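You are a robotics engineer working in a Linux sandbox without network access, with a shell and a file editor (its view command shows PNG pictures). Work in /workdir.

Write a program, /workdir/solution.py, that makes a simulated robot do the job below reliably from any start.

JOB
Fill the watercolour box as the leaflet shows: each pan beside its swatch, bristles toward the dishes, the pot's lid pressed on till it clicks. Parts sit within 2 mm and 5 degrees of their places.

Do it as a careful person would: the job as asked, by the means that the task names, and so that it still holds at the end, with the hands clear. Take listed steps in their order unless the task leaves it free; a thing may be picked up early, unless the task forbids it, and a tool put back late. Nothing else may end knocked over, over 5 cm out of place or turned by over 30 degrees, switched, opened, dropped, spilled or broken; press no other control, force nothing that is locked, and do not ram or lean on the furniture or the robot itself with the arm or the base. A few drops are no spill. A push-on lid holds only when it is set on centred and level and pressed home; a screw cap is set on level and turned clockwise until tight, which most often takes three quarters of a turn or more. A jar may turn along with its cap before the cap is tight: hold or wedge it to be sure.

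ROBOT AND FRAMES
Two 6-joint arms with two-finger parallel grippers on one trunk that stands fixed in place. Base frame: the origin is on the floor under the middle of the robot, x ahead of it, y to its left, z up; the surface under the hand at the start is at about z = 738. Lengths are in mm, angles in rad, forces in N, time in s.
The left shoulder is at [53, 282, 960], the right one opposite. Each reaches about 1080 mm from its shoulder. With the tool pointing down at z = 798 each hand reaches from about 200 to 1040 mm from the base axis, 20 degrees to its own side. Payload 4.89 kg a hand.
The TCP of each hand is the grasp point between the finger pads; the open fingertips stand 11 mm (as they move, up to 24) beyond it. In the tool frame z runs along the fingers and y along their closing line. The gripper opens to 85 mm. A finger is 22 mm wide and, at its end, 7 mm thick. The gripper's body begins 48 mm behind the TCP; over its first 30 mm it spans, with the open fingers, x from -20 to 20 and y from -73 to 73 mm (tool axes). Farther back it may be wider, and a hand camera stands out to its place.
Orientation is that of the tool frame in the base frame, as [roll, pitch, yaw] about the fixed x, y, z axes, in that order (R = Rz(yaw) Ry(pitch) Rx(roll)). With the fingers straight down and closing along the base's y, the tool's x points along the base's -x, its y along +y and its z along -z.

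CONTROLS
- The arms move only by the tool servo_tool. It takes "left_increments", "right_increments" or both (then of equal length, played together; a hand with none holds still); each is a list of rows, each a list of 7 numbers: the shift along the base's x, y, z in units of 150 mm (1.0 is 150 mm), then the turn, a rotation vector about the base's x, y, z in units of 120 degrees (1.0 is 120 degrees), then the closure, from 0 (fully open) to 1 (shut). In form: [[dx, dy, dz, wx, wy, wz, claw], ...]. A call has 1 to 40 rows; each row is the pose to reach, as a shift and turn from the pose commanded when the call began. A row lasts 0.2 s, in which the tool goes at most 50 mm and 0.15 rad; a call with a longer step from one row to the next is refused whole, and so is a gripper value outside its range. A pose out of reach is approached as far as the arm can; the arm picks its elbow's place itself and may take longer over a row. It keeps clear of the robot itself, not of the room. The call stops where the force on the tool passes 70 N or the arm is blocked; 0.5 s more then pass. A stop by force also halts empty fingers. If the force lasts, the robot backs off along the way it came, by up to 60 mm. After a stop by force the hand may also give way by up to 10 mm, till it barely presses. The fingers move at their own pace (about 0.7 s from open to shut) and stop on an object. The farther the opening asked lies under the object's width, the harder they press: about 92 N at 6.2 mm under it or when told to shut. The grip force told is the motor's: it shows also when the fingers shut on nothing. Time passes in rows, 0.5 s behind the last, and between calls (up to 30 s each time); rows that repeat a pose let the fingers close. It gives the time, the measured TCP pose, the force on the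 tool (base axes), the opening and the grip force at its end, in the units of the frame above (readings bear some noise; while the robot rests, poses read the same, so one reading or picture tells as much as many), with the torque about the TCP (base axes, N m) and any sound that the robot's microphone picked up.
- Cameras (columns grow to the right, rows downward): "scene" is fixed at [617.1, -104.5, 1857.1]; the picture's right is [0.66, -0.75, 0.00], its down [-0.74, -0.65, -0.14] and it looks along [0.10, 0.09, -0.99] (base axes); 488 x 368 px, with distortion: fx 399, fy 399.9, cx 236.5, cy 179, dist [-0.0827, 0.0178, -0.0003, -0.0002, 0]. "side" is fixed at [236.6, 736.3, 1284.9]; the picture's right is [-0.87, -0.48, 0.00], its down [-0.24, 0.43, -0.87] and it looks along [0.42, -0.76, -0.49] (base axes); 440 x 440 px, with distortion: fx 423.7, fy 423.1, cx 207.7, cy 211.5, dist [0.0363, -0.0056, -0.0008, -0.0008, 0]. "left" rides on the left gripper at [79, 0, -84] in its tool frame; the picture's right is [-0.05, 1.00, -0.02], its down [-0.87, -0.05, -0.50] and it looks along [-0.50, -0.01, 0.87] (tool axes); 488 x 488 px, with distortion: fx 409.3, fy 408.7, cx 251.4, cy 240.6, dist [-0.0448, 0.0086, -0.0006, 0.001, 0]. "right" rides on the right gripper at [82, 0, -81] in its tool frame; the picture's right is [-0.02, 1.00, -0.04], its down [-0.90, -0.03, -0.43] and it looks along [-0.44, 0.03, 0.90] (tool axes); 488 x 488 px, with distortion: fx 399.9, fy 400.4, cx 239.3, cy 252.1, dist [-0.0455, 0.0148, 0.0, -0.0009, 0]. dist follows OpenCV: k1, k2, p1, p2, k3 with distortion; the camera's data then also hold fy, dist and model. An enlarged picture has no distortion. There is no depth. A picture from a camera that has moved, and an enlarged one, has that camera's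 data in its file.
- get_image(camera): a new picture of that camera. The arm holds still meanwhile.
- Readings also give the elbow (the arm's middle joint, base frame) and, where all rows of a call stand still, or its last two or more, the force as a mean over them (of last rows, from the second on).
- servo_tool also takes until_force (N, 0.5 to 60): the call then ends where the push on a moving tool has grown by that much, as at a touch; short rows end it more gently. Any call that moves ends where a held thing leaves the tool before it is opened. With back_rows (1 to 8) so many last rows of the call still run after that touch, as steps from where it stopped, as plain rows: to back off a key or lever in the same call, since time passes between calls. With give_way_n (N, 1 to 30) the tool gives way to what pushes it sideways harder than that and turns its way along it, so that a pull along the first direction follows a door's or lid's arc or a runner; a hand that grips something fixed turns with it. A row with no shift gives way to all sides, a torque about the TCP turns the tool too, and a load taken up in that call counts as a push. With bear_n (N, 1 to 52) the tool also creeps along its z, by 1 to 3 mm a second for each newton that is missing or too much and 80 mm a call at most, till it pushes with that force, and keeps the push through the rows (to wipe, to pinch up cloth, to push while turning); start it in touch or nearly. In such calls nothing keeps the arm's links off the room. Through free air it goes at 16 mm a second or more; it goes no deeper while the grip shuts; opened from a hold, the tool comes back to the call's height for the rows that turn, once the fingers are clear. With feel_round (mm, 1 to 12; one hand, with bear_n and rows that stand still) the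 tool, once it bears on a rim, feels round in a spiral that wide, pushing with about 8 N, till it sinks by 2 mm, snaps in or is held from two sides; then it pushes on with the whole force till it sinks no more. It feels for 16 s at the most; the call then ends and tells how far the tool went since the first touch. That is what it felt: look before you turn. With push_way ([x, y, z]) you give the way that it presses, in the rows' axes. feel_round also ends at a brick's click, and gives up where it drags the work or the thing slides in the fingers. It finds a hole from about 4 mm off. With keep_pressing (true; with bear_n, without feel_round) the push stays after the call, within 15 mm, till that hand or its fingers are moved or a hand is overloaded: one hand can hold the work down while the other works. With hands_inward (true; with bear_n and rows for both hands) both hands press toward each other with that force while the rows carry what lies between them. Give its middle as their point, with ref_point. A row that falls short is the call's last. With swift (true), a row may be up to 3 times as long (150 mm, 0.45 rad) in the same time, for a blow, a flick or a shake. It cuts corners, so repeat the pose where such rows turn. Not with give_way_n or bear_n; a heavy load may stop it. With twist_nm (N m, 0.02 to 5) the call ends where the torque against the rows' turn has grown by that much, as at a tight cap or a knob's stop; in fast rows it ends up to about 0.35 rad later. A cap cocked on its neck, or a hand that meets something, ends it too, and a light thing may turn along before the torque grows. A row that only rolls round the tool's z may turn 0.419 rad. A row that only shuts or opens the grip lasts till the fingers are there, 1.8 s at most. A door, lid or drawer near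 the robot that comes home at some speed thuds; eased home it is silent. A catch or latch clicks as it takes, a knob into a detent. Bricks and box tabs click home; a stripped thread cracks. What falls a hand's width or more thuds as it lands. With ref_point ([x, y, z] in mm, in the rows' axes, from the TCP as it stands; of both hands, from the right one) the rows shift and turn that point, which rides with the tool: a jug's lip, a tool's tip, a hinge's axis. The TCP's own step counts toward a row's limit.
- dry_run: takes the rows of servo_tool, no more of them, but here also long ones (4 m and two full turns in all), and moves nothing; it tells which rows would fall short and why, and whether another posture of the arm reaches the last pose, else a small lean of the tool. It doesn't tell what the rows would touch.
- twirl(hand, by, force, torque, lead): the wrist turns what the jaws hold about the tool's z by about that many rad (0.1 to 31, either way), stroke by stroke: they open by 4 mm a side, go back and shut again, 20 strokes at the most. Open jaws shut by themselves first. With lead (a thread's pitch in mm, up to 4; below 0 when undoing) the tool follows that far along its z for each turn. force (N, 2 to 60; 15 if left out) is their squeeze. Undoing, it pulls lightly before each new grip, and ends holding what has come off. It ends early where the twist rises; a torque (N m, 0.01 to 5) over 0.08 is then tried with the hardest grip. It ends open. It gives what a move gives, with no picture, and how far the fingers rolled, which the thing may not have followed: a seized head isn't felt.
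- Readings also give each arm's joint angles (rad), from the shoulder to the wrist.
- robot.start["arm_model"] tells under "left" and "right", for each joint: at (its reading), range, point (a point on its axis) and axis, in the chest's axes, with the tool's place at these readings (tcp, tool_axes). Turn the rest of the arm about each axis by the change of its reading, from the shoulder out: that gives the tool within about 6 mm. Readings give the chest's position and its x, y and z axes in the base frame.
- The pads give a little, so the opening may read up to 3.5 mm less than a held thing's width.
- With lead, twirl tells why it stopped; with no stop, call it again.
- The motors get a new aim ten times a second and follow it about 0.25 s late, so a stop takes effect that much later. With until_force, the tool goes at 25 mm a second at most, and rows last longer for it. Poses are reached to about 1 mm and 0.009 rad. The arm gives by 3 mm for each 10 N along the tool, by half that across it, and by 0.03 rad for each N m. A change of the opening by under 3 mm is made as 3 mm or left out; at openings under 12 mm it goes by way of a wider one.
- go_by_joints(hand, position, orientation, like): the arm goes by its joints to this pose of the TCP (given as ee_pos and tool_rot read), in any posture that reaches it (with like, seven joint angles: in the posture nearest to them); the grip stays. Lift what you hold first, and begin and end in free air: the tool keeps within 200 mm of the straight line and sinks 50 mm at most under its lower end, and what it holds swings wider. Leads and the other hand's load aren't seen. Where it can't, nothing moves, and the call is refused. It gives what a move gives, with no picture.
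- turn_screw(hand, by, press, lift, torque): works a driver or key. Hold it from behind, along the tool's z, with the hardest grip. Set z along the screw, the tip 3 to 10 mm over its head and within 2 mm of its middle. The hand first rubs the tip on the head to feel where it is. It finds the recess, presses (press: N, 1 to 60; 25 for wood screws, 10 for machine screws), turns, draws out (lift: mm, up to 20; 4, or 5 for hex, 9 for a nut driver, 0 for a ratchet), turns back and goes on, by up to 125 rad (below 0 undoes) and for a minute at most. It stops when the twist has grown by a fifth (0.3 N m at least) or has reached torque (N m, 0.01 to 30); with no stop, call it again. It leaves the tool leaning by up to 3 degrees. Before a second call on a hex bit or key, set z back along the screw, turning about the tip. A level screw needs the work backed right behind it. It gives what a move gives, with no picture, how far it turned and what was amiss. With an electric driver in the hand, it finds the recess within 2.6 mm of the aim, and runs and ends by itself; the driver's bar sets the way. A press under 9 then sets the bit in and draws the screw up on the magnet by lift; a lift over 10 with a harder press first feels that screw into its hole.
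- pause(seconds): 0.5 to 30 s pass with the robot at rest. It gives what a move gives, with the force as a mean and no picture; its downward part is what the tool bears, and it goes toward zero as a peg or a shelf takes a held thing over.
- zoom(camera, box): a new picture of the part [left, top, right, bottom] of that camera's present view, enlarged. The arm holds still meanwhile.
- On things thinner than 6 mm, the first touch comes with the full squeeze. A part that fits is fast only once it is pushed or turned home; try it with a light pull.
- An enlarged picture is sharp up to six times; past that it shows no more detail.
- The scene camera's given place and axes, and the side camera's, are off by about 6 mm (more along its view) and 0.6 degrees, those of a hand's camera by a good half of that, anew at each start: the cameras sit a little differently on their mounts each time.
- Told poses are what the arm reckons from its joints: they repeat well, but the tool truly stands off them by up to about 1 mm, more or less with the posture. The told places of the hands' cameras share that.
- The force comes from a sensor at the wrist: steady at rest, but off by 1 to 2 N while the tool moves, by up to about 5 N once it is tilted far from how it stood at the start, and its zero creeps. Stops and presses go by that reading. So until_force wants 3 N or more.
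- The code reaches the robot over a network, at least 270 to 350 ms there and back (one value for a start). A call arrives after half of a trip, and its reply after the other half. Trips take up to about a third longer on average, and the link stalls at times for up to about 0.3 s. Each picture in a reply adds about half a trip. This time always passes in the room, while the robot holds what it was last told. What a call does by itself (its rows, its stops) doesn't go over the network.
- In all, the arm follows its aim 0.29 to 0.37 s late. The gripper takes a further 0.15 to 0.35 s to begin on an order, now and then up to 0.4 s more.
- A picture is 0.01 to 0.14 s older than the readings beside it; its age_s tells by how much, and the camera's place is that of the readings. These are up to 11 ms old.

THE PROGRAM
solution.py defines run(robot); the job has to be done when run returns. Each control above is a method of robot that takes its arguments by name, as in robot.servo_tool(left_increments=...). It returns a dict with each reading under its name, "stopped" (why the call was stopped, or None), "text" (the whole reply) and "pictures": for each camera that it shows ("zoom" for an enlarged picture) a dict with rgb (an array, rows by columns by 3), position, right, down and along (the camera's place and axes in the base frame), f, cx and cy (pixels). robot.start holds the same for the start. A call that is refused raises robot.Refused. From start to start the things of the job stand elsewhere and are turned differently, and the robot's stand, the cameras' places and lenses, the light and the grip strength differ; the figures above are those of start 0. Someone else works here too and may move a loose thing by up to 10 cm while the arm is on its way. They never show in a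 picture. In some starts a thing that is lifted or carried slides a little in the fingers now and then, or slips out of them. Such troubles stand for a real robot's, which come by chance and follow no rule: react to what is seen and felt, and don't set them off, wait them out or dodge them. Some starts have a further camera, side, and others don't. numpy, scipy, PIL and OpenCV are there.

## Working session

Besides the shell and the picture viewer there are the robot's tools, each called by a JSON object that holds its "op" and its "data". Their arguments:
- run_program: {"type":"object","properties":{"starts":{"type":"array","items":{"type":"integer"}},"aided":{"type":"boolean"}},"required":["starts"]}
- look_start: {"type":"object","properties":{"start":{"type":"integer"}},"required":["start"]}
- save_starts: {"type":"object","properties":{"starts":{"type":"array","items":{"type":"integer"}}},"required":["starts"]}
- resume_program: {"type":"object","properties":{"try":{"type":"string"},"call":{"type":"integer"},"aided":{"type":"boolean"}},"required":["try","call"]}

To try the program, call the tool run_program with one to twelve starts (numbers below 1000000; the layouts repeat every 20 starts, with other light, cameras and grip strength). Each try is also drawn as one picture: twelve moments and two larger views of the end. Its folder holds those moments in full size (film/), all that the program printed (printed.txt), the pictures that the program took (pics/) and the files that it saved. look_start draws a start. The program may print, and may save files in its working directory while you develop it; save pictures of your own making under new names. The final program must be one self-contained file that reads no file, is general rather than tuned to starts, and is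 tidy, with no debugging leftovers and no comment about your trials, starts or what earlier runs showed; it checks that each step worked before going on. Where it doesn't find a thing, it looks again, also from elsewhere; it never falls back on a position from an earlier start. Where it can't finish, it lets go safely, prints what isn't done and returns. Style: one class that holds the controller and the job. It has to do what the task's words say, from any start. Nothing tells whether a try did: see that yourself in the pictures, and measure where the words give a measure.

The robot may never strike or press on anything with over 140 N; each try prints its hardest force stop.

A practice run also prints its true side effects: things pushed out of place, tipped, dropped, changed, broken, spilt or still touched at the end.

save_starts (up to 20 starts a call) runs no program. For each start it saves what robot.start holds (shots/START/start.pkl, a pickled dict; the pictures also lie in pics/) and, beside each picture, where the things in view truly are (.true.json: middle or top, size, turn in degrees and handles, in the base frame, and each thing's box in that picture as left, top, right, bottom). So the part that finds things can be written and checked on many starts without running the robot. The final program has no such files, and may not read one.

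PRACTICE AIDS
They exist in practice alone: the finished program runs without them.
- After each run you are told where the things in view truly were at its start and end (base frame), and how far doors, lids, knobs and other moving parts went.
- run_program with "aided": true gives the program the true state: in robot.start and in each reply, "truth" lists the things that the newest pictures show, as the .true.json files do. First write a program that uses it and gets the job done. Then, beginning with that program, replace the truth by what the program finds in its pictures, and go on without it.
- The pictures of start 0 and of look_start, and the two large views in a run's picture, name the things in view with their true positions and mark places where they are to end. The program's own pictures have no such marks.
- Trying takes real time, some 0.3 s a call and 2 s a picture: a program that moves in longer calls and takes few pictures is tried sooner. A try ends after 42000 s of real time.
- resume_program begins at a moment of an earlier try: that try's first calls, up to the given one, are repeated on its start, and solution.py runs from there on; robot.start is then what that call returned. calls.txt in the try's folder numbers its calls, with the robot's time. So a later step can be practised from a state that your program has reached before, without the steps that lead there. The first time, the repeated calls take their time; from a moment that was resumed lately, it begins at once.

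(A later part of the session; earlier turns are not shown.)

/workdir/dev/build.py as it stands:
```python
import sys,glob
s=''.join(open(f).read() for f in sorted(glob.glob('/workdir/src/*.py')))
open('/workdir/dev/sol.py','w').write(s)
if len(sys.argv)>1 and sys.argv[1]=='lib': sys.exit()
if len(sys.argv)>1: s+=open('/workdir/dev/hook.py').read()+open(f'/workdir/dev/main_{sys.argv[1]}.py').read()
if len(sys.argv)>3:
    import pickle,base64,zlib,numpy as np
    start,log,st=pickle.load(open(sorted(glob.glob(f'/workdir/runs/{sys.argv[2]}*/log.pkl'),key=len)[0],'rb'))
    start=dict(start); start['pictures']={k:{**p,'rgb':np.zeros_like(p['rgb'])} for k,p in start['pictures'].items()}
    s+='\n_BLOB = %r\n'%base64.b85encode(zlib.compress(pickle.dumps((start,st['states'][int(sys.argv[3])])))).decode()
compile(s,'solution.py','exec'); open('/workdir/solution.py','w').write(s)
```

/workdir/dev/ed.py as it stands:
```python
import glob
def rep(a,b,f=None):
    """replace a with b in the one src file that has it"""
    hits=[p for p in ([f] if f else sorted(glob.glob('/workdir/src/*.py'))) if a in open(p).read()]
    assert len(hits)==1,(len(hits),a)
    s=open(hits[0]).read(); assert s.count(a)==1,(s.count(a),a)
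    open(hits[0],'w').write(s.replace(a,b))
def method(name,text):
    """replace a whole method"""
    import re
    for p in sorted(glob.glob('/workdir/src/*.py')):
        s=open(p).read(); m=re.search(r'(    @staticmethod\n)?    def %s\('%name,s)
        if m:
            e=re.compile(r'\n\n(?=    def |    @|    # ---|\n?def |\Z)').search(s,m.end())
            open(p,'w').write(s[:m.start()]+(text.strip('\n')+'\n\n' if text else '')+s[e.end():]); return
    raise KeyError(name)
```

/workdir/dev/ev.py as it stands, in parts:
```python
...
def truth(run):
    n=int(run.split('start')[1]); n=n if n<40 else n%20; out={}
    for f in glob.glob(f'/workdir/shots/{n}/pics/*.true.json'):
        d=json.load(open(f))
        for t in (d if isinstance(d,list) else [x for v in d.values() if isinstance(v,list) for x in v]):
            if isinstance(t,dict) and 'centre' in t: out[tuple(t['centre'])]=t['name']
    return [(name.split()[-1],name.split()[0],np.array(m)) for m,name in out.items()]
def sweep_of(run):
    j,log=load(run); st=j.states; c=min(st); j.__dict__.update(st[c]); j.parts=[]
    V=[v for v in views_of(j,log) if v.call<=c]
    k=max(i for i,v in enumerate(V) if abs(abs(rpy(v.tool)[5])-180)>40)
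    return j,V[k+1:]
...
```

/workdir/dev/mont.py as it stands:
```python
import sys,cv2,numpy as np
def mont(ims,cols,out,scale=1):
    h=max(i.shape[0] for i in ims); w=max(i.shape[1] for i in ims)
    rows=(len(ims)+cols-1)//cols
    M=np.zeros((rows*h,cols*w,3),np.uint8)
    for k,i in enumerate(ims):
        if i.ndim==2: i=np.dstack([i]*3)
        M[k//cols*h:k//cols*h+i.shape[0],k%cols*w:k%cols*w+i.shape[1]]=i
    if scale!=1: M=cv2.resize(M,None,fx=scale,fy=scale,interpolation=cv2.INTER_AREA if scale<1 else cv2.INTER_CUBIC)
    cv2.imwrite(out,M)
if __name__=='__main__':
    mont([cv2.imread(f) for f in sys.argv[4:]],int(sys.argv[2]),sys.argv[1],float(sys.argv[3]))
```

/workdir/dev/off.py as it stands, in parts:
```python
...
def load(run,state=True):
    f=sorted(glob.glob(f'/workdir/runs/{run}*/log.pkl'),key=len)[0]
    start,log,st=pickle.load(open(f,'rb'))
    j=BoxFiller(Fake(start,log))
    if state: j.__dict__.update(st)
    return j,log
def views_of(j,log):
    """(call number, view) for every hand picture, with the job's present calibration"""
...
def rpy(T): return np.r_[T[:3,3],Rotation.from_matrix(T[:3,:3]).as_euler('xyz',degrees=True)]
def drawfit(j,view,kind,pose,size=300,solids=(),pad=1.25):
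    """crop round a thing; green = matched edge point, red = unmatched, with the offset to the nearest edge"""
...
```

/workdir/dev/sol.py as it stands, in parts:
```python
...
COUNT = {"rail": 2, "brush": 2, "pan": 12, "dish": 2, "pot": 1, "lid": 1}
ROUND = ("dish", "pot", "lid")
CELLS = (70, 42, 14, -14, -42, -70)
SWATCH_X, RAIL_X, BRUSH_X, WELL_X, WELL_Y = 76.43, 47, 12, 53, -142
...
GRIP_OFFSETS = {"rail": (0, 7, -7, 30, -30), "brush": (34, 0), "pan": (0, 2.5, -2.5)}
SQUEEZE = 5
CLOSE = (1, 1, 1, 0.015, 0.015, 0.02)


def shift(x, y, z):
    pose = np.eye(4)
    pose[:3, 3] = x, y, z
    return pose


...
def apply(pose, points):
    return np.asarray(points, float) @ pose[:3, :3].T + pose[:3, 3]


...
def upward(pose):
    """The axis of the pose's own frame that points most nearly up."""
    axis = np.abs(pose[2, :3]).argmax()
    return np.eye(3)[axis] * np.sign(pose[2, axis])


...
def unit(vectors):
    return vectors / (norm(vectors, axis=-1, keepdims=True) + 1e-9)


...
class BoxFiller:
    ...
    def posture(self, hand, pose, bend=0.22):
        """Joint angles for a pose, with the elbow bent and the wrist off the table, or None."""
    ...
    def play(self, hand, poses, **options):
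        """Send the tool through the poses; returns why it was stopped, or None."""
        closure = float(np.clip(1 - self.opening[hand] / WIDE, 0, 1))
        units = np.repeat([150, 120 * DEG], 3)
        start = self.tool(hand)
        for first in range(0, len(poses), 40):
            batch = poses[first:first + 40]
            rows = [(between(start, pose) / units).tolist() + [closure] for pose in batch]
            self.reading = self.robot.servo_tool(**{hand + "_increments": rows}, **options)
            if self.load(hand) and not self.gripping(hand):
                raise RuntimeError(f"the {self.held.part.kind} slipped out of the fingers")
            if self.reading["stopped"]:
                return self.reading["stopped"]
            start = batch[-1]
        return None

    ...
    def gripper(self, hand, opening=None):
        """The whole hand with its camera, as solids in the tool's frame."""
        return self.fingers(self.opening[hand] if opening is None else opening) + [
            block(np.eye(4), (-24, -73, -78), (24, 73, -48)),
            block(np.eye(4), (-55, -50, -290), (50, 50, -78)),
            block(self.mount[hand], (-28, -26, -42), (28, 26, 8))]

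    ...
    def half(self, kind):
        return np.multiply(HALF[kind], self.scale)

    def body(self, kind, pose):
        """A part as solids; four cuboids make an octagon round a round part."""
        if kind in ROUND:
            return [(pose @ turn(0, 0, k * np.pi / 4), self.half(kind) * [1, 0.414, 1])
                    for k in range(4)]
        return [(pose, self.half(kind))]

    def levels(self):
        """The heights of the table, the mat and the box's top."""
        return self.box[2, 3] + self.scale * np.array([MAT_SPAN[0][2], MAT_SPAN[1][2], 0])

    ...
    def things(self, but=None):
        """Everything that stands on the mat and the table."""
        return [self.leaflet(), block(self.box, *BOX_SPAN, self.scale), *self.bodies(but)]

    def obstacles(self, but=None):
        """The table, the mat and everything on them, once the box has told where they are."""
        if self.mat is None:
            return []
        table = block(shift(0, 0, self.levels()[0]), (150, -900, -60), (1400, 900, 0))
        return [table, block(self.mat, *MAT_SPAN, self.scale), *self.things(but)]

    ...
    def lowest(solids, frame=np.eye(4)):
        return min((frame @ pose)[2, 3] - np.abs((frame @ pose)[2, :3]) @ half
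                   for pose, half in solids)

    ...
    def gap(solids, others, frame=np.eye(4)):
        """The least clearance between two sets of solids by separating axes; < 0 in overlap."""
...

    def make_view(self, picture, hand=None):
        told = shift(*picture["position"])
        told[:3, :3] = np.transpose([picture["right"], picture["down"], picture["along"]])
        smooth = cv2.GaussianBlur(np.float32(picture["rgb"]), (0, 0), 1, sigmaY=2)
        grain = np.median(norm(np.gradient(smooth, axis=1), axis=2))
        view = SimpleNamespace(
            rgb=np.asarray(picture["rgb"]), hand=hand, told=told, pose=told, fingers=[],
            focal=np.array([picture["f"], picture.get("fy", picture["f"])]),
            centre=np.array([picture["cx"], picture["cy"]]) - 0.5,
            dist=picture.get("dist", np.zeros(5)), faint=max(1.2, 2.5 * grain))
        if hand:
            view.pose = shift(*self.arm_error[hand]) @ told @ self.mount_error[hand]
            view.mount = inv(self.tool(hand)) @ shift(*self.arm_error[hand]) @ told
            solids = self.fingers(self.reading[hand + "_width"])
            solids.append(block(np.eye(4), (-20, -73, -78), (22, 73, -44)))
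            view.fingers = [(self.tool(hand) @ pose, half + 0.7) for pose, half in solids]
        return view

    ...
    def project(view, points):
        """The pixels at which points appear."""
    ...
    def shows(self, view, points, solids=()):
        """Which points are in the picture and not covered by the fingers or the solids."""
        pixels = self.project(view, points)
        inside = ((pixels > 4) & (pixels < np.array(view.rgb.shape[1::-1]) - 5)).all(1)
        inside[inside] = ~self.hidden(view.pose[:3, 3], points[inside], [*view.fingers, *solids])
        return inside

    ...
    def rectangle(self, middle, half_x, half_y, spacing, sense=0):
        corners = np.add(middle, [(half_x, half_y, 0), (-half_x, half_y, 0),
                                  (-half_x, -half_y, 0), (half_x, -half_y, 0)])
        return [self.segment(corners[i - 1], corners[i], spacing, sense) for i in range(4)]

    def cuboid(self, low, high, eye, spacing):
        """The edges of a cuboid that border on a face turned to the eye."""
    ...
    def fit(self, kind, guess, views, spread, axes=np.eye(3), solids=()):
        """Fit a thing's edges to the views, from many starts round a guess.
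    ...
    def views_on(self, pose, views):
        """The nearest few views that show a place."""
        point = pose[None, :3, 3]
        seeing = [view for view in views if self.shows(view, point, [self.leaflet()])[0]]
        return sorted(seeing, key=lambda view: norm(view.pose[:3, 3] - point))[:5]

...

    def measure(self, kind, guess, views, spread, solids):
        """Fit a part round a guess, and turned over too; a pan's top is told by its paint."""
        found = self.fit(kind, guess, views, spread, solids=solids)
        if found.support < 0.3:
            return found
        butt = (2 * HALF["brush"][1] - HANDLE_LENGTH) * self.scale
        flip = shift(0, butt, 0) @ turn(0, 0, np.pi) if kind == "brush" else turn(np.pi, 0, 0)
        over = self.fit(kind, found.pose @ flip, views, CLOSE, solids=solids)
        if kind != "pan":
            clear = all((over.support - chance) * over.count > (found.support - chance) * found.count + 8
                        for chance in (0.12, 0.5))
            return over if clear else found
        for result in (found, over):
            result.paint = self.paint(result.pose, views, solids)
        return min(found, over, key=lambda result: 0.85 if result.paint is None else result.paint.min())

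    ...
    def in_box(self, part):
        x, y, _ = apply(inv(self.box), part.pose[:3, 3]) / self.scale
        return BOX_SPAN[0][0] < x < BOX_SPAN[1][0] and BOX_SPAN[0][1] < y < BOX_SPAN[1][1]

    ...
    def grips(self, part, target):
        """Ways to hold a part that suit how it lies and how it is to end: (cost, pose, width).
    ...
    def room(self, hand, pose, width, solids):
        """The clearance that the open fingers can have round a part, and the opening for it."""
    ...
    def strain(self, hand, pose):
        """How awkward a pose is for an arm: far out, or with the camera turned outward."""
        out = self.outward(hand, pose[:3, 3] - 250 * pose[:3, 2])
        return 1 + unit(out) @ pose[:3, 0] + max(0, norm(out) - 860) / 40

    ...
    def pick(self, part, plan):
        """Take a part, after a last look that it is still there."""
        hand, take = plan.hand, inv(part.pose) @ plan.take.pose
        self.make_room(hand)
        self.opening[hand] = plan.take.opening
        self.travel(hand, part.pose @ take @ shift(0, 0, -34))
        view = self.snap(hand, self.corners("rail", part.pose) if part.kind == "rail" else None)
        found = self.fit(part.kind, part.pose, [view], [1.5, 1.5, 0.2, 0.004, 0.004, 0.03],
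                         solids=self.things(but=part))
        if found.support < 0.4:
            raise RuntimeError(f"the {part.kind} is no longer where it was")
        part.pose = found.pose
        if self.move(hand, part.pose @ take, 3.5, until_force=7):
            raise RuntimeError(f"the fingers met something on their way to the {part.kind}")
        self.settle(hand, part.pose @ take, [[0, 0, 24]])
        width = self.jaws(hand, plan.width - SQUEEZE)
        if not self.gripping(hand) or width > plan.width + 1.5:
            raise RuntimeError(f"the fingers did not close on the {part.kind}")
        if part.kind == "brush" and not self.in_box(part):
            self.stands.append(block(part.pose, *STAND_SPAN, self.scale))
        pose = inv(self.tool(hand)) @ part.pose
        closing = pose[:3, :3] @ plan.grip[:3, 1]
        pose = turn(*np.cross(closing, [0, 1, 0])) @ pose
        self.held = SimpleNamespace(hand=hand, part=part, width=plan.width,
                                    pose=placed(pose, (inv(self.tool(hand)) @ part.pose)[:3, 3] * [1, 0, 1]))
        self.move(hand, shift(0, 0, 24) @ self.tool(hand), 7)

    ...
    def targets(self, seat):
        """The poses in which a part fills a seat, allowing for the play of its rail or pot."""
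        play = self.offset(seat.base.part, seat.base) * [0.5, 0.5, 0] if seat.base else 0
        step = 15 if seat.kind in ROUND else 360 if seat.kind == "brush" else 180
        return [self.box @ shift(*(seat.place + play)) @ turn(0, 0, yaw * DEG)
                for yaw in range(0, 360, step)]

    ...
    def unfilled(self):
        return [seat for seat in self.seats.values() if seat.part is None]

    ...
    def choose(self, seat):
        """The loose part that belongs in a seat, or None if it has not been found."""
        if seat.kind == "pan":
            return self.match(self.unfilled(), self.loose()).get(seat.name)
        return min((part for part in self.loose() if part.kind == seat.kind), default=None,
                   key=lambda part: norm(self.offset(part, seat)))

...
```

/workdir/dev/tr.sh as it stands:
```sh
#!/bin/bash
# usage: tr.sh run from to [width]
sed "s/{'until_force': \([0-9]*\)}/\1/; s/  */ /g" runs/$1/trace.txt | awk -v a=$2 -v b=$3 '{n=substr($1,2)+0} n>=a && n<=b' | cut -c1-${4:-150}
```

View /workdir/v/a.png

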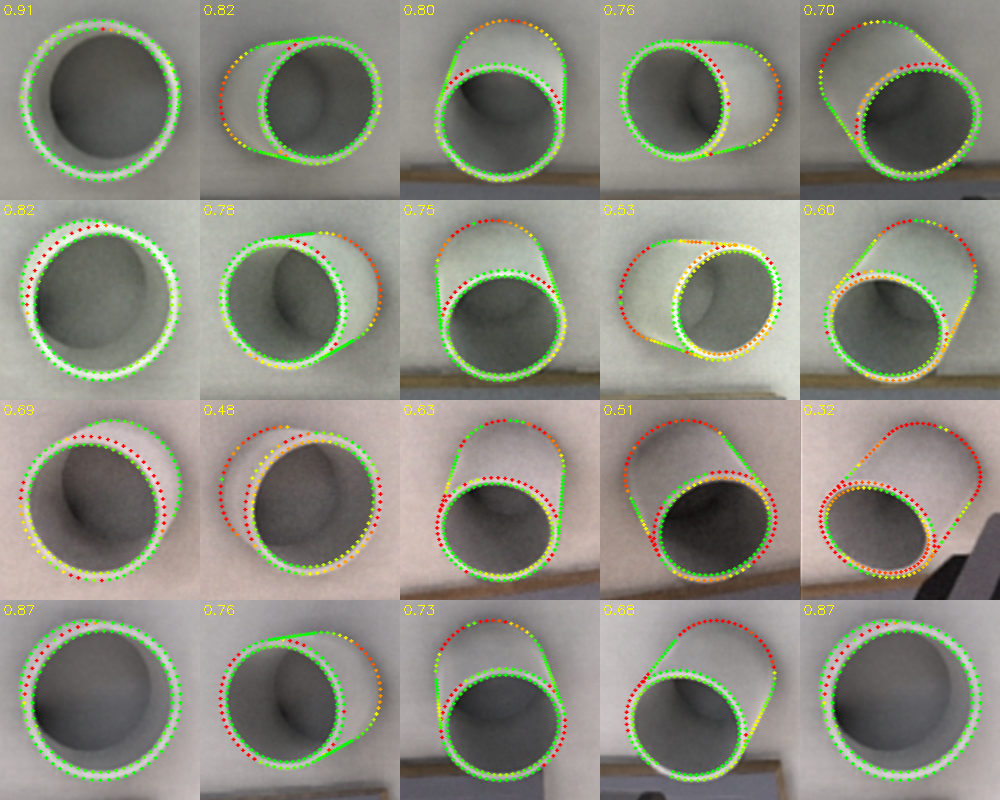

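```bash
cd /workdir && for r in runs/012_* runs/014_*; do echo "$r picks $(grep -c ' pick [lr]' $r/trace.txt) : $(grep FAIL $r/trace.txt | sed 's/t=[0-9]* FAIL advance//; s/the //; s/ out of the fingers//; s/is no longer where it was/moved/' | head -5 | tr '\n' ';' | cut -c1-170)"; done; grep -h -B3 'slipped' runs/01[24]_*/trace.txt | cut -c1-140
```

```text
runs/012_start1 picks 16 : #253  fingers met something on their way to the brush;#261  fingers met something on their way to the brush;#271  fingers met something on their way to the brush;#279  fi
runs/012_start10 picks 26 : #544  pot slipped;
runs/012_start5 picks 27 : #150  rail slipped;#295  pan slipped;
runs/014_start1 picks 14 : #353  pan slipped;#354 t=756 FAIL recover loop of ufunc does not support argument 0 of type types.SimpleNamespace which has no callable rint method;
runs/014_start11 picks 23 : 
runs/014_start14 picks 2 : #128  rail moved;#133  there is no way to take hold of rail;#137  there is no way to take hold of rail;#141  there is no way to take hold of rail;#145  there is no way to
runs/014_start15 picks 2 : #133  rail moved;#138  loop of ufunc does not support argument 0 of type types.SimpleNamespace which has no callable rint method;
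runs/014_start16 picks 12 : #125  a pose is out of reach;#133  a pose is out of reach;#145  pan moved;#152  pan moved;#159  pan moved;
runs/014_start2 picks 18 : #441  pan slipped;#442 t=918 FAIL recover loop of ufunc does not support argument 0 of type types.SimpleNamespace which has no callable rint method;
runs/014_start3 picks 13 : #337  loop of ufunc does not support argument 0 of type types.SimpleNamespace which has no callable rint method;
runs/014_start34 picks 5 : #195  loop of ufunc does not support argument 0 of type types.SimpleNamespace which has no callable rint method;
runs/014_start4 picks 16 : #410  pan moved;#415  loop of ufunc does not support argument 0 of type types.SimpleNamespace which has no callable rint method;
runs/014_start9 picks 24 : #181  rail does not go in;#238  rail does not go in;#295  rail does not go in;#353  rail does not go in;#410  rail does not go in;
#541 t=1108   move left {'until_force': 7} free left [-0.1  0.1  0.2] F [0.9, 0.2, 1.7] []
#541 t=1108   settle [ 0.1 -0.1 -0.2 -0.1  0.1  0. ]
#542 t=1110   jaws left 34.8 -> 39.7 47.7 F [0.2, 0.5, 2.0]
#544 t=1114 FAIL advance the pot slipped out of the fingers
--
#148 t=288   move left {'until_force': 7} free left [ 0.1 -0.3  0.5] F [-0.6, -1.1, -0.3] []
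#148 t=288   settle [-0.1  0.3 -0.5  0.3  0.1 -0. ]
#149 t=289   jaws left 34.6 -> 39.6 47.9 F [-0.7, -0.8, 0.3]
#150 t=291 FAIL advance the rail slipped out of the fingers
--
#292 t=570   move right {'until_force': 7} free left [ 0.2 -0.   0.1] F [-0.3, 0.7, 0.1] []
#292 t=570   settle [-0.2  0.  -0.1  0.1  0.4  0.3]
#293 t=571   jaws right 14.8 -> 19.6 35.8 F [-0.3, 0.8, 0.2]
#295 t=575 FAIL advance the pan slipped out of the fingers
--
#350 t=746   move right {'until_force': 7} free left [-0.4  0.3 -0.2] F [0.0, -0.2, 0.4] []
#350 t=746   settle [ 0.4 -0.3  0.2 -0.1  0.  -0.2]
#351 t=748   jaws right 14.3 -> 19.6 28.3 F [0.1, -0.2, 0.3]
#353 t=753 FAIL advance the pan slipped out of the fingers
--
#438 t=908   move right {'until_force': 7} free left [ 0.2 -0.   1.1] F [-0.9, 0.0, 0.0] []
#438 t=908   settle [-0.2  0.  -1.1  0.   0.   0.1]
#439 t=910   jaws right 25.6 -> 30.8 23.8 F [-1.1, 0.1, 0.3]
#441 t=916 FAIL advance the pan slipped out of the fingers
```

```bash
cd /workdir && dev/tr.sh 014_start2 420 442 | grep -v settle | tail -22; grep -n 'inspect True pan' runs/012_start10/trace.txt | sed 's/  */ /g' | awk '{print $1,$6,$7,$8,$9,$10,$11,$12}' | tr '\n' ';' | cut -c1-900
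```

```text
#422 t=872 fit check_load pan 1 sup 0.89 n 90 moved [-0. 1.3 -1.4 -1.6 0.1 -0. ]
#422 t=872 fit track_box box 1 sup 0.88 n 61 moved [ 0.6 -0.9 -0.1 0. 0. 0.1]
#423 t=874 move right 7 free left [0.3 0.6 0. ] F [0.0, -0.5, 0.1] []
#425 t=878 move right 8 stopped left [-0.5 -0.2 -4.3] F [-0.5, -1.2, 0.9] []
#426 t=880 jaws right 36.6 -> 36.9 0.1 F [-0.6, -1.0, 0.6]
#427 t=882 == advance near pan 5 cpu 80
#431 t=891 fit track_box box 2 sup 0.79 n 432 moved [-0.6 0.6 -0.2 0. 0. -0.1]
#431 t=891 fit inspect pan 2 sup 0.80 n 209 moved [ 0.1 0.2 0.5 -0.1 -0.5 0. ]
#431 t=891 fit inspect pan 2 sup 0.83 n 122 moved [-0. -0. 1.8 -0.1 -0.3 -0. ]
#431 t=891 inspect True pan [586.2 32. 775.2 0.2 0.3 177.9] [0.52 0.35 0.68]
#431 t=891 seated True near pan 5 [ 0.3 0. 0.3 0.2 0.3 -179.8]
#431 t=891 == advance near pan 6 cpu 80
#435 t=899 fit inspect pan 2 sup 0.65 n 230 moved [-0.5 -0.2 2.3 0.4 1.2 -0.8]
#435 t=899 fit inspect pan 2 sup 0.68 n 186 moved [-1.6 0.9 -0.1 -0. 0. -0.1]
#435 t=899 inspect True pan [ 436.6 -320.3 747.7 -90.8 0.3 61.8] [0.83 0.68 0.54]
#435 t=899 pick right cost 0.8 w 30.6 open 39.6 [ 420.5 -311.6 764.1 -179.5 45.8 152.1] -> [ 517.8 -4.2 773.7 -180. -45. -152.4]
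#437 t=904 fit pick pan 1 sup 0.51 n 109 moved [-0.1 -0.3 -0. -0. 0. 0.2]
#438 t=908 move right 7 free left [ 0.2 -0. 1.1] F [-0.9, 0.0, 0.0] []
#439 t=910 jaws right 25.6 -> 30.8 23.8 F [-1.1, 0.1, 0.3]
#441 t=916 FAIL advance the pan slipped out of the fingers
#441 t=916 recover
#442 t=918 FAIL recover loop of ufunc does not support argument 0 of type types.SimpleNamespace which has no callable rint method
111:#229 [ 746.3 -323.9 748.4 0.6 -0.4 86.5];146:#262 [ 829.3 23.9 768.8 0.1 0.3 -176.8];151:#266 [ 879.3 -380.8 748.8 0.6 0.4 9.3];168:#282 [825.6 107. 767.7 -0.2 -0.1 3.4] [0.23;173:#287 [ 775.3 -194.2 748.6 -0.4 -0.7 112.8];190:#302 [ 825.8 79.8 768.6 -0. 0.3 -177.1];195:#306 [ 774.4 -397.1 748.6 1.4 -0.4 32.4];212:#321 [ 828. 51.6 768.8 0.2 0.1 -176.9];217:#325 [ 744.2 -269.4 749. 0. -0.8 94.9];234:#342 [ 830.2 -3.9 768.6 -0.1 0.5 -177.;239:#346 [ 617. -332.1 740.6 -92.3 0.1 68.2];254:#362 [ 663.7 -169. 748.7 0.3 -0.4 92.8];271:#377 [ 832.3 -31.4 768.3 0.1 0.7 -176.8];276:#381 [ 832.5 -275.4 748.3 -0.9 -0.8 151.7];293:#397 [ 736.2 18. 768.3 -0.4 0.3 -176.7];298:#401 [ 806.2 -319.7 748.5 1.1 -0.6 52.7];315:#419 [731.6 101.4 768.9 0.6 -0. 3.3] [0.98;320:#423 [ 653.9 -117.2 748.8 1.2 -0.7 35.9];337:#438 [ 733.2 73.1 768.6 -0.1 -0.1 -176.9];342:#442 [ 628.1 -248.3 738.6 0.3 -0.7 96.3];35
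```

```bash
cd /workdir && cat > /tmp/e6.py <<'E'
import sys; sys.path.insert(0,'/workdir/dev')
from off import *
def P(*a):
    T=shift(*a[:3]); T[:3,:3]=Rotation.from_euler('xyz',a[3:],degrees=True).as_matrix(); return T
ims=[]
for run,a,b,pose in (('014_start2',432,437,P(436.6,-320.3,747.7,-90.8,0.3,61.8)),('012_start10',343,348,P(617,-332.1,740.6,-92.3,.1,68.2))):
    j,log=load(run); V=[v for v in views_of(j,log) if a<=v.call<=b]
    ims+=[drawfit(j,v,'pan',pose,360,pad=1.5) for v in V[:3]]
mont(ims,3,'v/a.png')
E
python /tmp/e6.py
```

```text
(no output)
```

View /workdir/v/a.png

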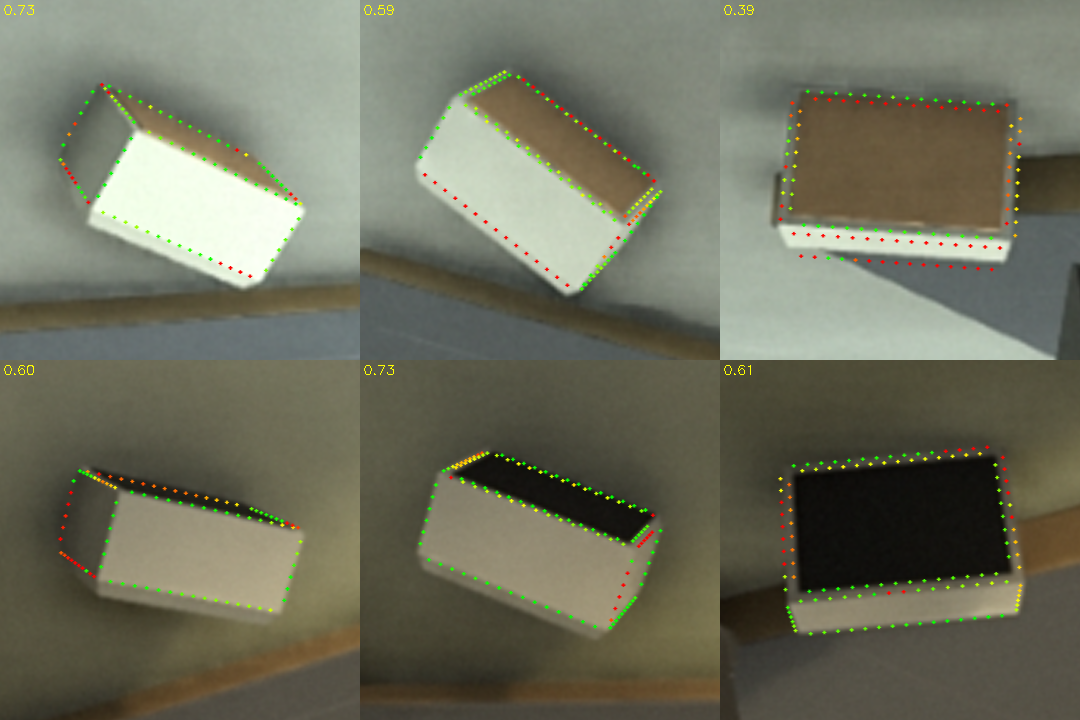

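```bash
cd /workdir && dev/tr.sh 014_start14 120 133 | cut -c1-130 | tail -14; cat > /tmp/e7.py <<'E'
import sys; sys.path.insert(0,'/workdir/dev')
from off import *
j,log=load('014_start14'); st=j.states; c=min(k for k in st if k>=133); j.__dict__.update(st[c])
seat=j.unfilled()[0]; p=j.choose(seat); print(seat.name,[rpy(q.pose).round(1) for q in j.parts if q.kind=='rail'])
S=j.obstacles(but=p)
for cost,g,w in list(j.grips(p,j.targets(seat)[0]))[::5][:10]:
    T=p.pose@g; print(round(cost,1),rpy(T).round(),round(j.strain('left',T),1),j.posture('left',T) is not None,np.round(j.room('left',T,w,S),1),[round(j.gap(j.gripper('left',w+4),[s],T),1) for s in S[:4]])
E
python /tmp/e7.py
```

```text
#126 t=248 inspect True rail [870. 194.9 753.4 0. 0.9 -1.2] None
#126 t=248 pick left cost 1.8 w 37.4 open 46.4 [ 870.5 201.4 775.8 -179.1 -0. 88.8] -> [835.1 -14.9 788.2 180. 0. 94. ]
#128 t=252 fit pick rail 1 sup 0.25 n 189 moved [-0. 0. -0.1 0.1 -0. -0.3]
#128 t=252 FAIL advance the rail is no longer where it was
#128 t=252 recover
#129 t=255 == advance far rail cpu 68
#133 t=263 fit inspect rail 2 sup 0.27 n 450 moved [-1.1 -0.2 -0.3 0. 0.3 1.4]
#133 t=263 fit inspect rail 2 sup 0.64 n 417 moved [-12.3 -0.2 -2.3 -0.7 -18. 0.2]
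#133 t=263 fit inspect rail 2 sup 0.65 n 417 moved [ 0. 0. -0.2 0.3 0. 0.1]
#133 t=263 fit inspect rail 2 sup 0.70 n 177 moved [-0.1 0.1 0.4 0.5 0.5 0.1]
#133 t=263 inspect True rail [857.7 194.7 750.9 -0. -17. -1. ] None
#133 t=263 FAIL advance there is no way to take hold of the rail
#133 t=263 recover
#133 t=263 == advance far rail cpu 72
far rail [array([799.7, 219.5, 752.9,   0.3,   0.2, 176.6]), array([857.7, 194.7, 750.9,  -0. , -17. ,  -1. ])]
0.0 [851. 195. 772. 163.   0.  89.] 0.9 True [-4.5 39.8] [np.float64(4.8), np.float64(-4.5), np.float64(65.7), np.float64(88.5)]
2.4 [851. 200. 774. 163.  11.  85.] 1.0 True [-4.5 39.8] [np.float64(4.8), np.float64(-4.5), np.float64(70.8), np.float64(125.9)]
2.4 [850. 190. 774. 163. -11.  93.] 0.8 True [-4.5 39.8] [np.float64(4.8), np.float64(-4.5), np.float64(64.2), np.float64(66.3)]
4.8 [851. 204. 775. 161.  23.  82.] 1.2 True [-4.5 39.8] [np.float64(4.8), np.float64(-4.6), np.float64(74.2), np.float64(141.6)]
4.8 [850. 185. 775. 161. -23.  96.] 0.7 True [-4.5 39.8] [np.float64(4.8), np.float64(-4.6), np.float64(64.1), np.float64(49.9)]
0.0 [ 851.  195.  772. -163.   -0.  -91.] 1.1 True [-4.5 39.8] [np.float64(4.8), np.float64(-4.5), np.float64(65.7), np.float64(63.2)]
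2.4 [ 851.  200.  774. -163.  -11.  -95.] 1.0 True [-4.5 39.8] [np.float64(4.8), np.float64(-4.5), np.float64(70.8), np.float64(84.2)]
2.4 [ 850.  190.  774. -163.   11.  -87.] 1.2 True [-4.5 39.8] [np.float64(4.8), np.float64(-4.5), np.float64(64.2), np.float64(43.0)]
4.8 [ 851.  204.  775. -161.  -23.  -98.] 0.8 True [-4.5 39.8] [np.float64(4.8), np.float64(-4.6), np.float64(74.2), np.float64(102.6)]
4.8 [ 850.  185.  775. -161.   23.  -84.] 1.3 True [-4.5 39.8] [np.float64(4.8), np.float64(-4.6), np.float64(64.1), np.float64(20.0)]
```

```bash
cd /workdir && cat >> /tmp/e7.py <<'E'
V=[v for v in views_of(j,log) if 123<=v.call<=133]; print([v.call for v in V])
mont([drawfit(j,v,'rail',p.pose,330,pad=1.4) for v in V],5,'v/a.png',0.7)
E
python /tmp/e7.py | tail -1
```

```text
[124, 126, 128, 131, 133]
```

View /workdir/v/a.png

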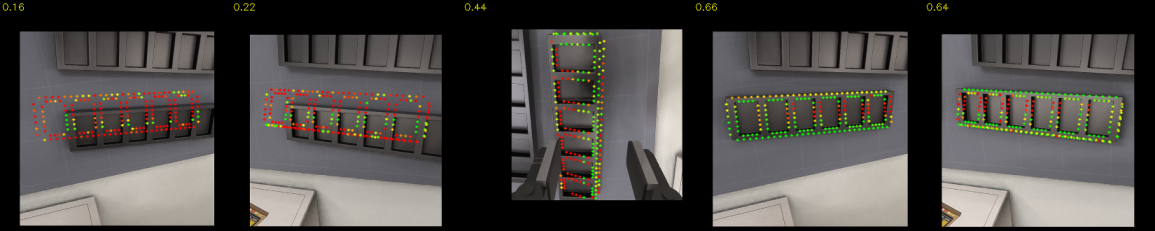

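```bash
cd /workdir && cp -r src /tmp/src_before_search && python - <<'E'
import sys; sys.path.insert(0,'dev')
from ed import *
method('pan_edges','''
    def pan_edges(self, eye):
        """The walls, the paint that stands a little over the rim, and the chamfered foot."""
        edges = self.cuboid((-15.5, -10, -5.7), (15.5, 10, 7.5), eye, 2)
        for paint, foot in zip(self.rectangle((0, 0, 7.5), 14.25, 8.75, 2, -1),
                               self.rectangle((0, 0, -8.3), 14.2, 8.7, 2)):
            aside, above = unit(eye) @ np.cross(paint[0, 3:6], [0, 0, 1]), unit(eye)[2]
            if above > 0.25:
                edges.append(paint + [0, 0, 0.7 * (aside < 0), 0, 0, 0, 0])
            if aside - 0.5 * above > 0.55:
                edges.append(foot)
        return edges
''')
E
cat > /tmp/e6.py <<'E'
import sys; sys.path.insert(0,'/workdir/dev')
from off import *
def P(*a):
    T=shift(*a[:3]); T[:3,:3]=Rotation.from_euler('xyz',a[3:],degrees=True).as_matrix(); return T
ims=[]
for run,a,b,pose in (('014_start2',432,437,P(436.6,-320.3,747.7,-90.8,0.3,61.8)),('012_start10',343,348,P(617,-332.1,740.6,-92.3,.1,68.2))):
    j,log=load(run); V=[v for v in views_of(j,log) if a<=v.call<=b]
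    for n in (2,3):
        r=j.fit('pan',pose,V[:n],[2,2,2,.05,.05,.05]); print(n,rpy(r.pose),r.support,j.lowest(j.body('pan',r.pose))-j.levels()[0])
    ims+=[drawfit(j,v,'pan',r.pose,330,pad=1.3) for v in V[:3]]
mont(ims,3,'v/a.png')
E
python /tmp/e6.py
```

```text
2 [ 436.57 -320.34  747.63  -90.37    0.54   61.8 ] 0.6639693975448608 0.1541719604986156
3 [ 436.82 -320.72  746.46  -90.45   -0.12   62.56] 0.671140193939209 -0.9145827140119991
2 [ 616.81 -332.06  740.67  -91.14    0.19   67.86] 0.7308974266052246 -0.08784249063762672
3 [ 616.87 -331.89  740.65  -91.1    -0.03   67.76] 0.7262889742851257 -0.05375508553322561
```

View /workdir/v/a.png

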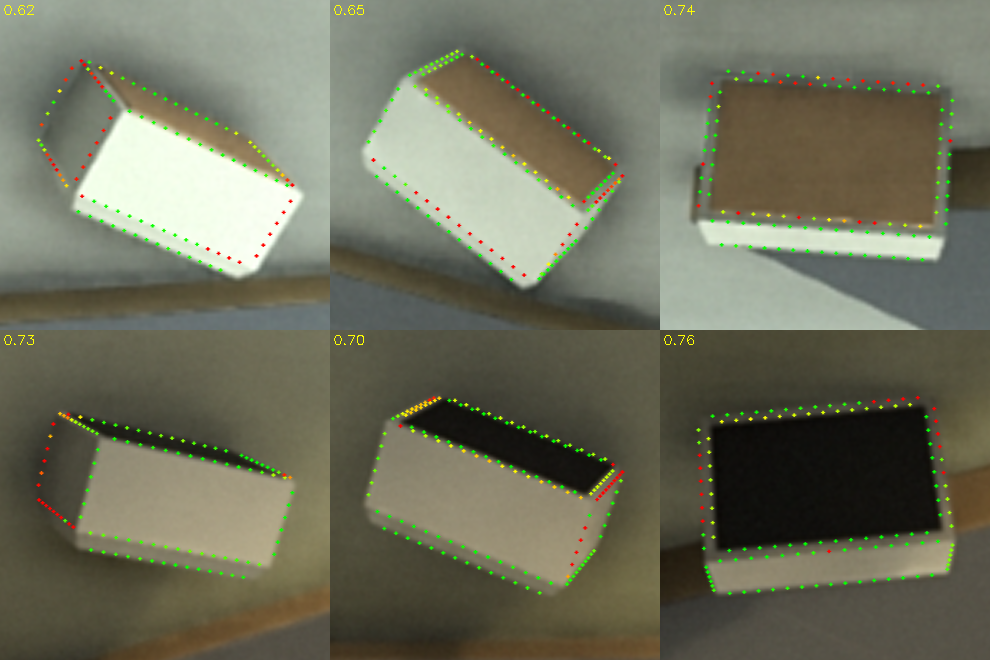

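```bash
cd /workdir && python - <<'E'
import sys; sys.path.insert(0,'dev')
from ed import *
rep('''    def measure(self, kind, guess''','''    def tinted(self, kind, pose, views, solids=()):
        """The share of a part's upper face, or of its rim, that is white, or blue for the lid."""
        if kind in LONG:
            return 1.0
        up, arc = upward(pose), np.linspace(0, 2 * np.pi, 32, endpoint=False)[:, None]
        ring = np.cos(arc) * np.roll(up, 1) + np.sin(arc) * np.roll(up, 2)
        if kind == "pan":
            ring /= np.abs(ring).max(1, keepdims=True)
        points = apply(pose, (ring * (0.95 if up[2] > 0 else 0.55) + 0.95 * up) * self.half(kind))
        shares = []
        for view in views:
            column, row = self.project(view, points[self.shows(view, points, solids)]).round().T
            shares += list(view.tints[np.int32(row), np.int32(column), int(kind == "lid")])
        return np.mean(shares) if shares else 0.0

    def measure(self, kind, guess''')
rep('''ROUND = ("dish", "pot", "lid")
''','''LONG, ROUND = ("rail", "brush"), ("dish", "pot", "lid")
''')
rep('''    def make_view(self, picture, hand=None):
''','''    @staticmethod
    def tints(rgb):
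        """Two masks: where a picture is about as white as anything near, and where it is blue."""
        red, green, blue = channels = np.float32(rgb).transpose(2, 0, 1)
        pale = 1.5 * channels.min(0) - 0.5 * channels.max(0)
        palest = ndimage.maximum_filter(ndimage.gaussian_filter(pale, 2), 121)
        return np.dstack([ndimage.maximum_filter(pale, 3) > WHITE * palest,
                          blue > 1.25 * np.maximum(red, green) + 5])

    def make_view(self, picture, hand=None):
''')
rep('''faint=max(1.2, 2.5 * grain))''','''faint=max(1.2, 2.5 * grain),
            tints=self.tints(picture["rgb"]))''')
rep('''SQUEEZE = 5
''','''SQUEEZE = 5
WHITE = 0.6
''')
E
cat > /tmp/e8.py <<'E'
import sys; sys.path.insert(0,'/workdir/dev')
from ev import *
def one(f):
    run=f[10:-4]; allc,parts=pickle.load(open(f,'rb')); T=truth(run); j,V=sweep_of(run)
    ok=lambda p:any(k==p.kind and norm(m-p.pose[:3,3])<5 for k,_,m in T) or p.kind in('pot','lid') and p.support>.5
    good=[p for p in parts if ok(p) and p.kind not in LONG]
    junk=[c for c in allc if c.kind not in LONG and c.support>.33 and not any(norm(m-c.pose[:3,3])<25 and k!='rail' for k,_,m in T) and not any(norm(p.pose[:3,3]-c.pose[:3,3])<25 for p in good)]
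    s=run[4:]
    for w in (0.5,0.6,0.7):
        sol.WHITE=w
        for v in V: v.tints=j.tints(v.rgb)
        t=lambda p:j.tinted(p.kind,p.pose,j.views_on(p.pose,V),j.things())
        g=sorted((round(t(p),2),p.kind) for p in good)[0]; b=np.array([t(p) for p in junk]); ib=np.array([j.in_box(p) for p in junk],bool)
        s+=f' | {g[0]} {g[1]} box {(b[ib]>.7).sum()}/{ib.sum()} out {(b[~ib]>.7).sum()}/{(~ib).sum()}'
    return s
from multiprocessing import Pool
for s in Pool(2).imap(one,sorted(glob.glob('/tmp/cand_*.pkl'))): print(s)
E
python /tmp/e8.py
```

```text
start10 | 1.0 dish box 1/3 out 1/11 | 0.97 pan box 1/3 out 0/11 | 0.87 pan box 1/3 out 0/11
start5 | 0.96 pan box 0/8 out 0/11 | 0.96 pan box 0/8 out 0/11 | 0.89 pan box 0/8 out 0/11
start1 | 0.95 pan box 0/1 out 0/2 | 0.94 pan box 0/1 out 0/2 | 0.91 pan box 0/1 out 0/2
start11 | 0.98 pan box 0/2 out 2/6 | 0.97 pan box 0/2 out 2/6 | 0.95 pan box 0/2 out 2/6
start14 | 1.0 dish box 1/5 out 1/23 | 1.0 dish box 1/5 out 1/23 | 1.0 dish box 1/5 out 1/23
start15 | 1.0 dish box 0/9 out 0/26 | 1.0 dish box 0/9 out 0/26 | 1.0 dish box 0/9 out 0/26
start16 | 0.99 lid box 0/7 out 0/4 | 0.99 lid box 0/7 out 0/4 | 0.99 lid box 0/7 out 0/4
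start2 | 1.0 dish box 0/6 out 0/6 | 1.0 dish box 0/6 out 0/6 | 1.0 dish box 0/6 out 0/6
start3 | 0.99 pan box 0/10 out 2/23 | 0.98 pan box 0/10 out 0/23 | 0.94 dish box 0/10 out 0/23
start34 | 1.0 dish box 0/4 out 1/5 | 1.0 dish box 0/4 out 0/5 | 1.0 dish box 0/4 out 0/5
start4 | 0.93 lid box 0/2 out 1/15 | 0.93 lid box 0/2 out 1/15 | 0.93 lid box 0/2 out 1/15
start9 | 1.0 dish box 2/11 out 2/26 | 1.0 dish box 1/11 out 0/26 | 1.0 dish box 1/11 out 0/26
```

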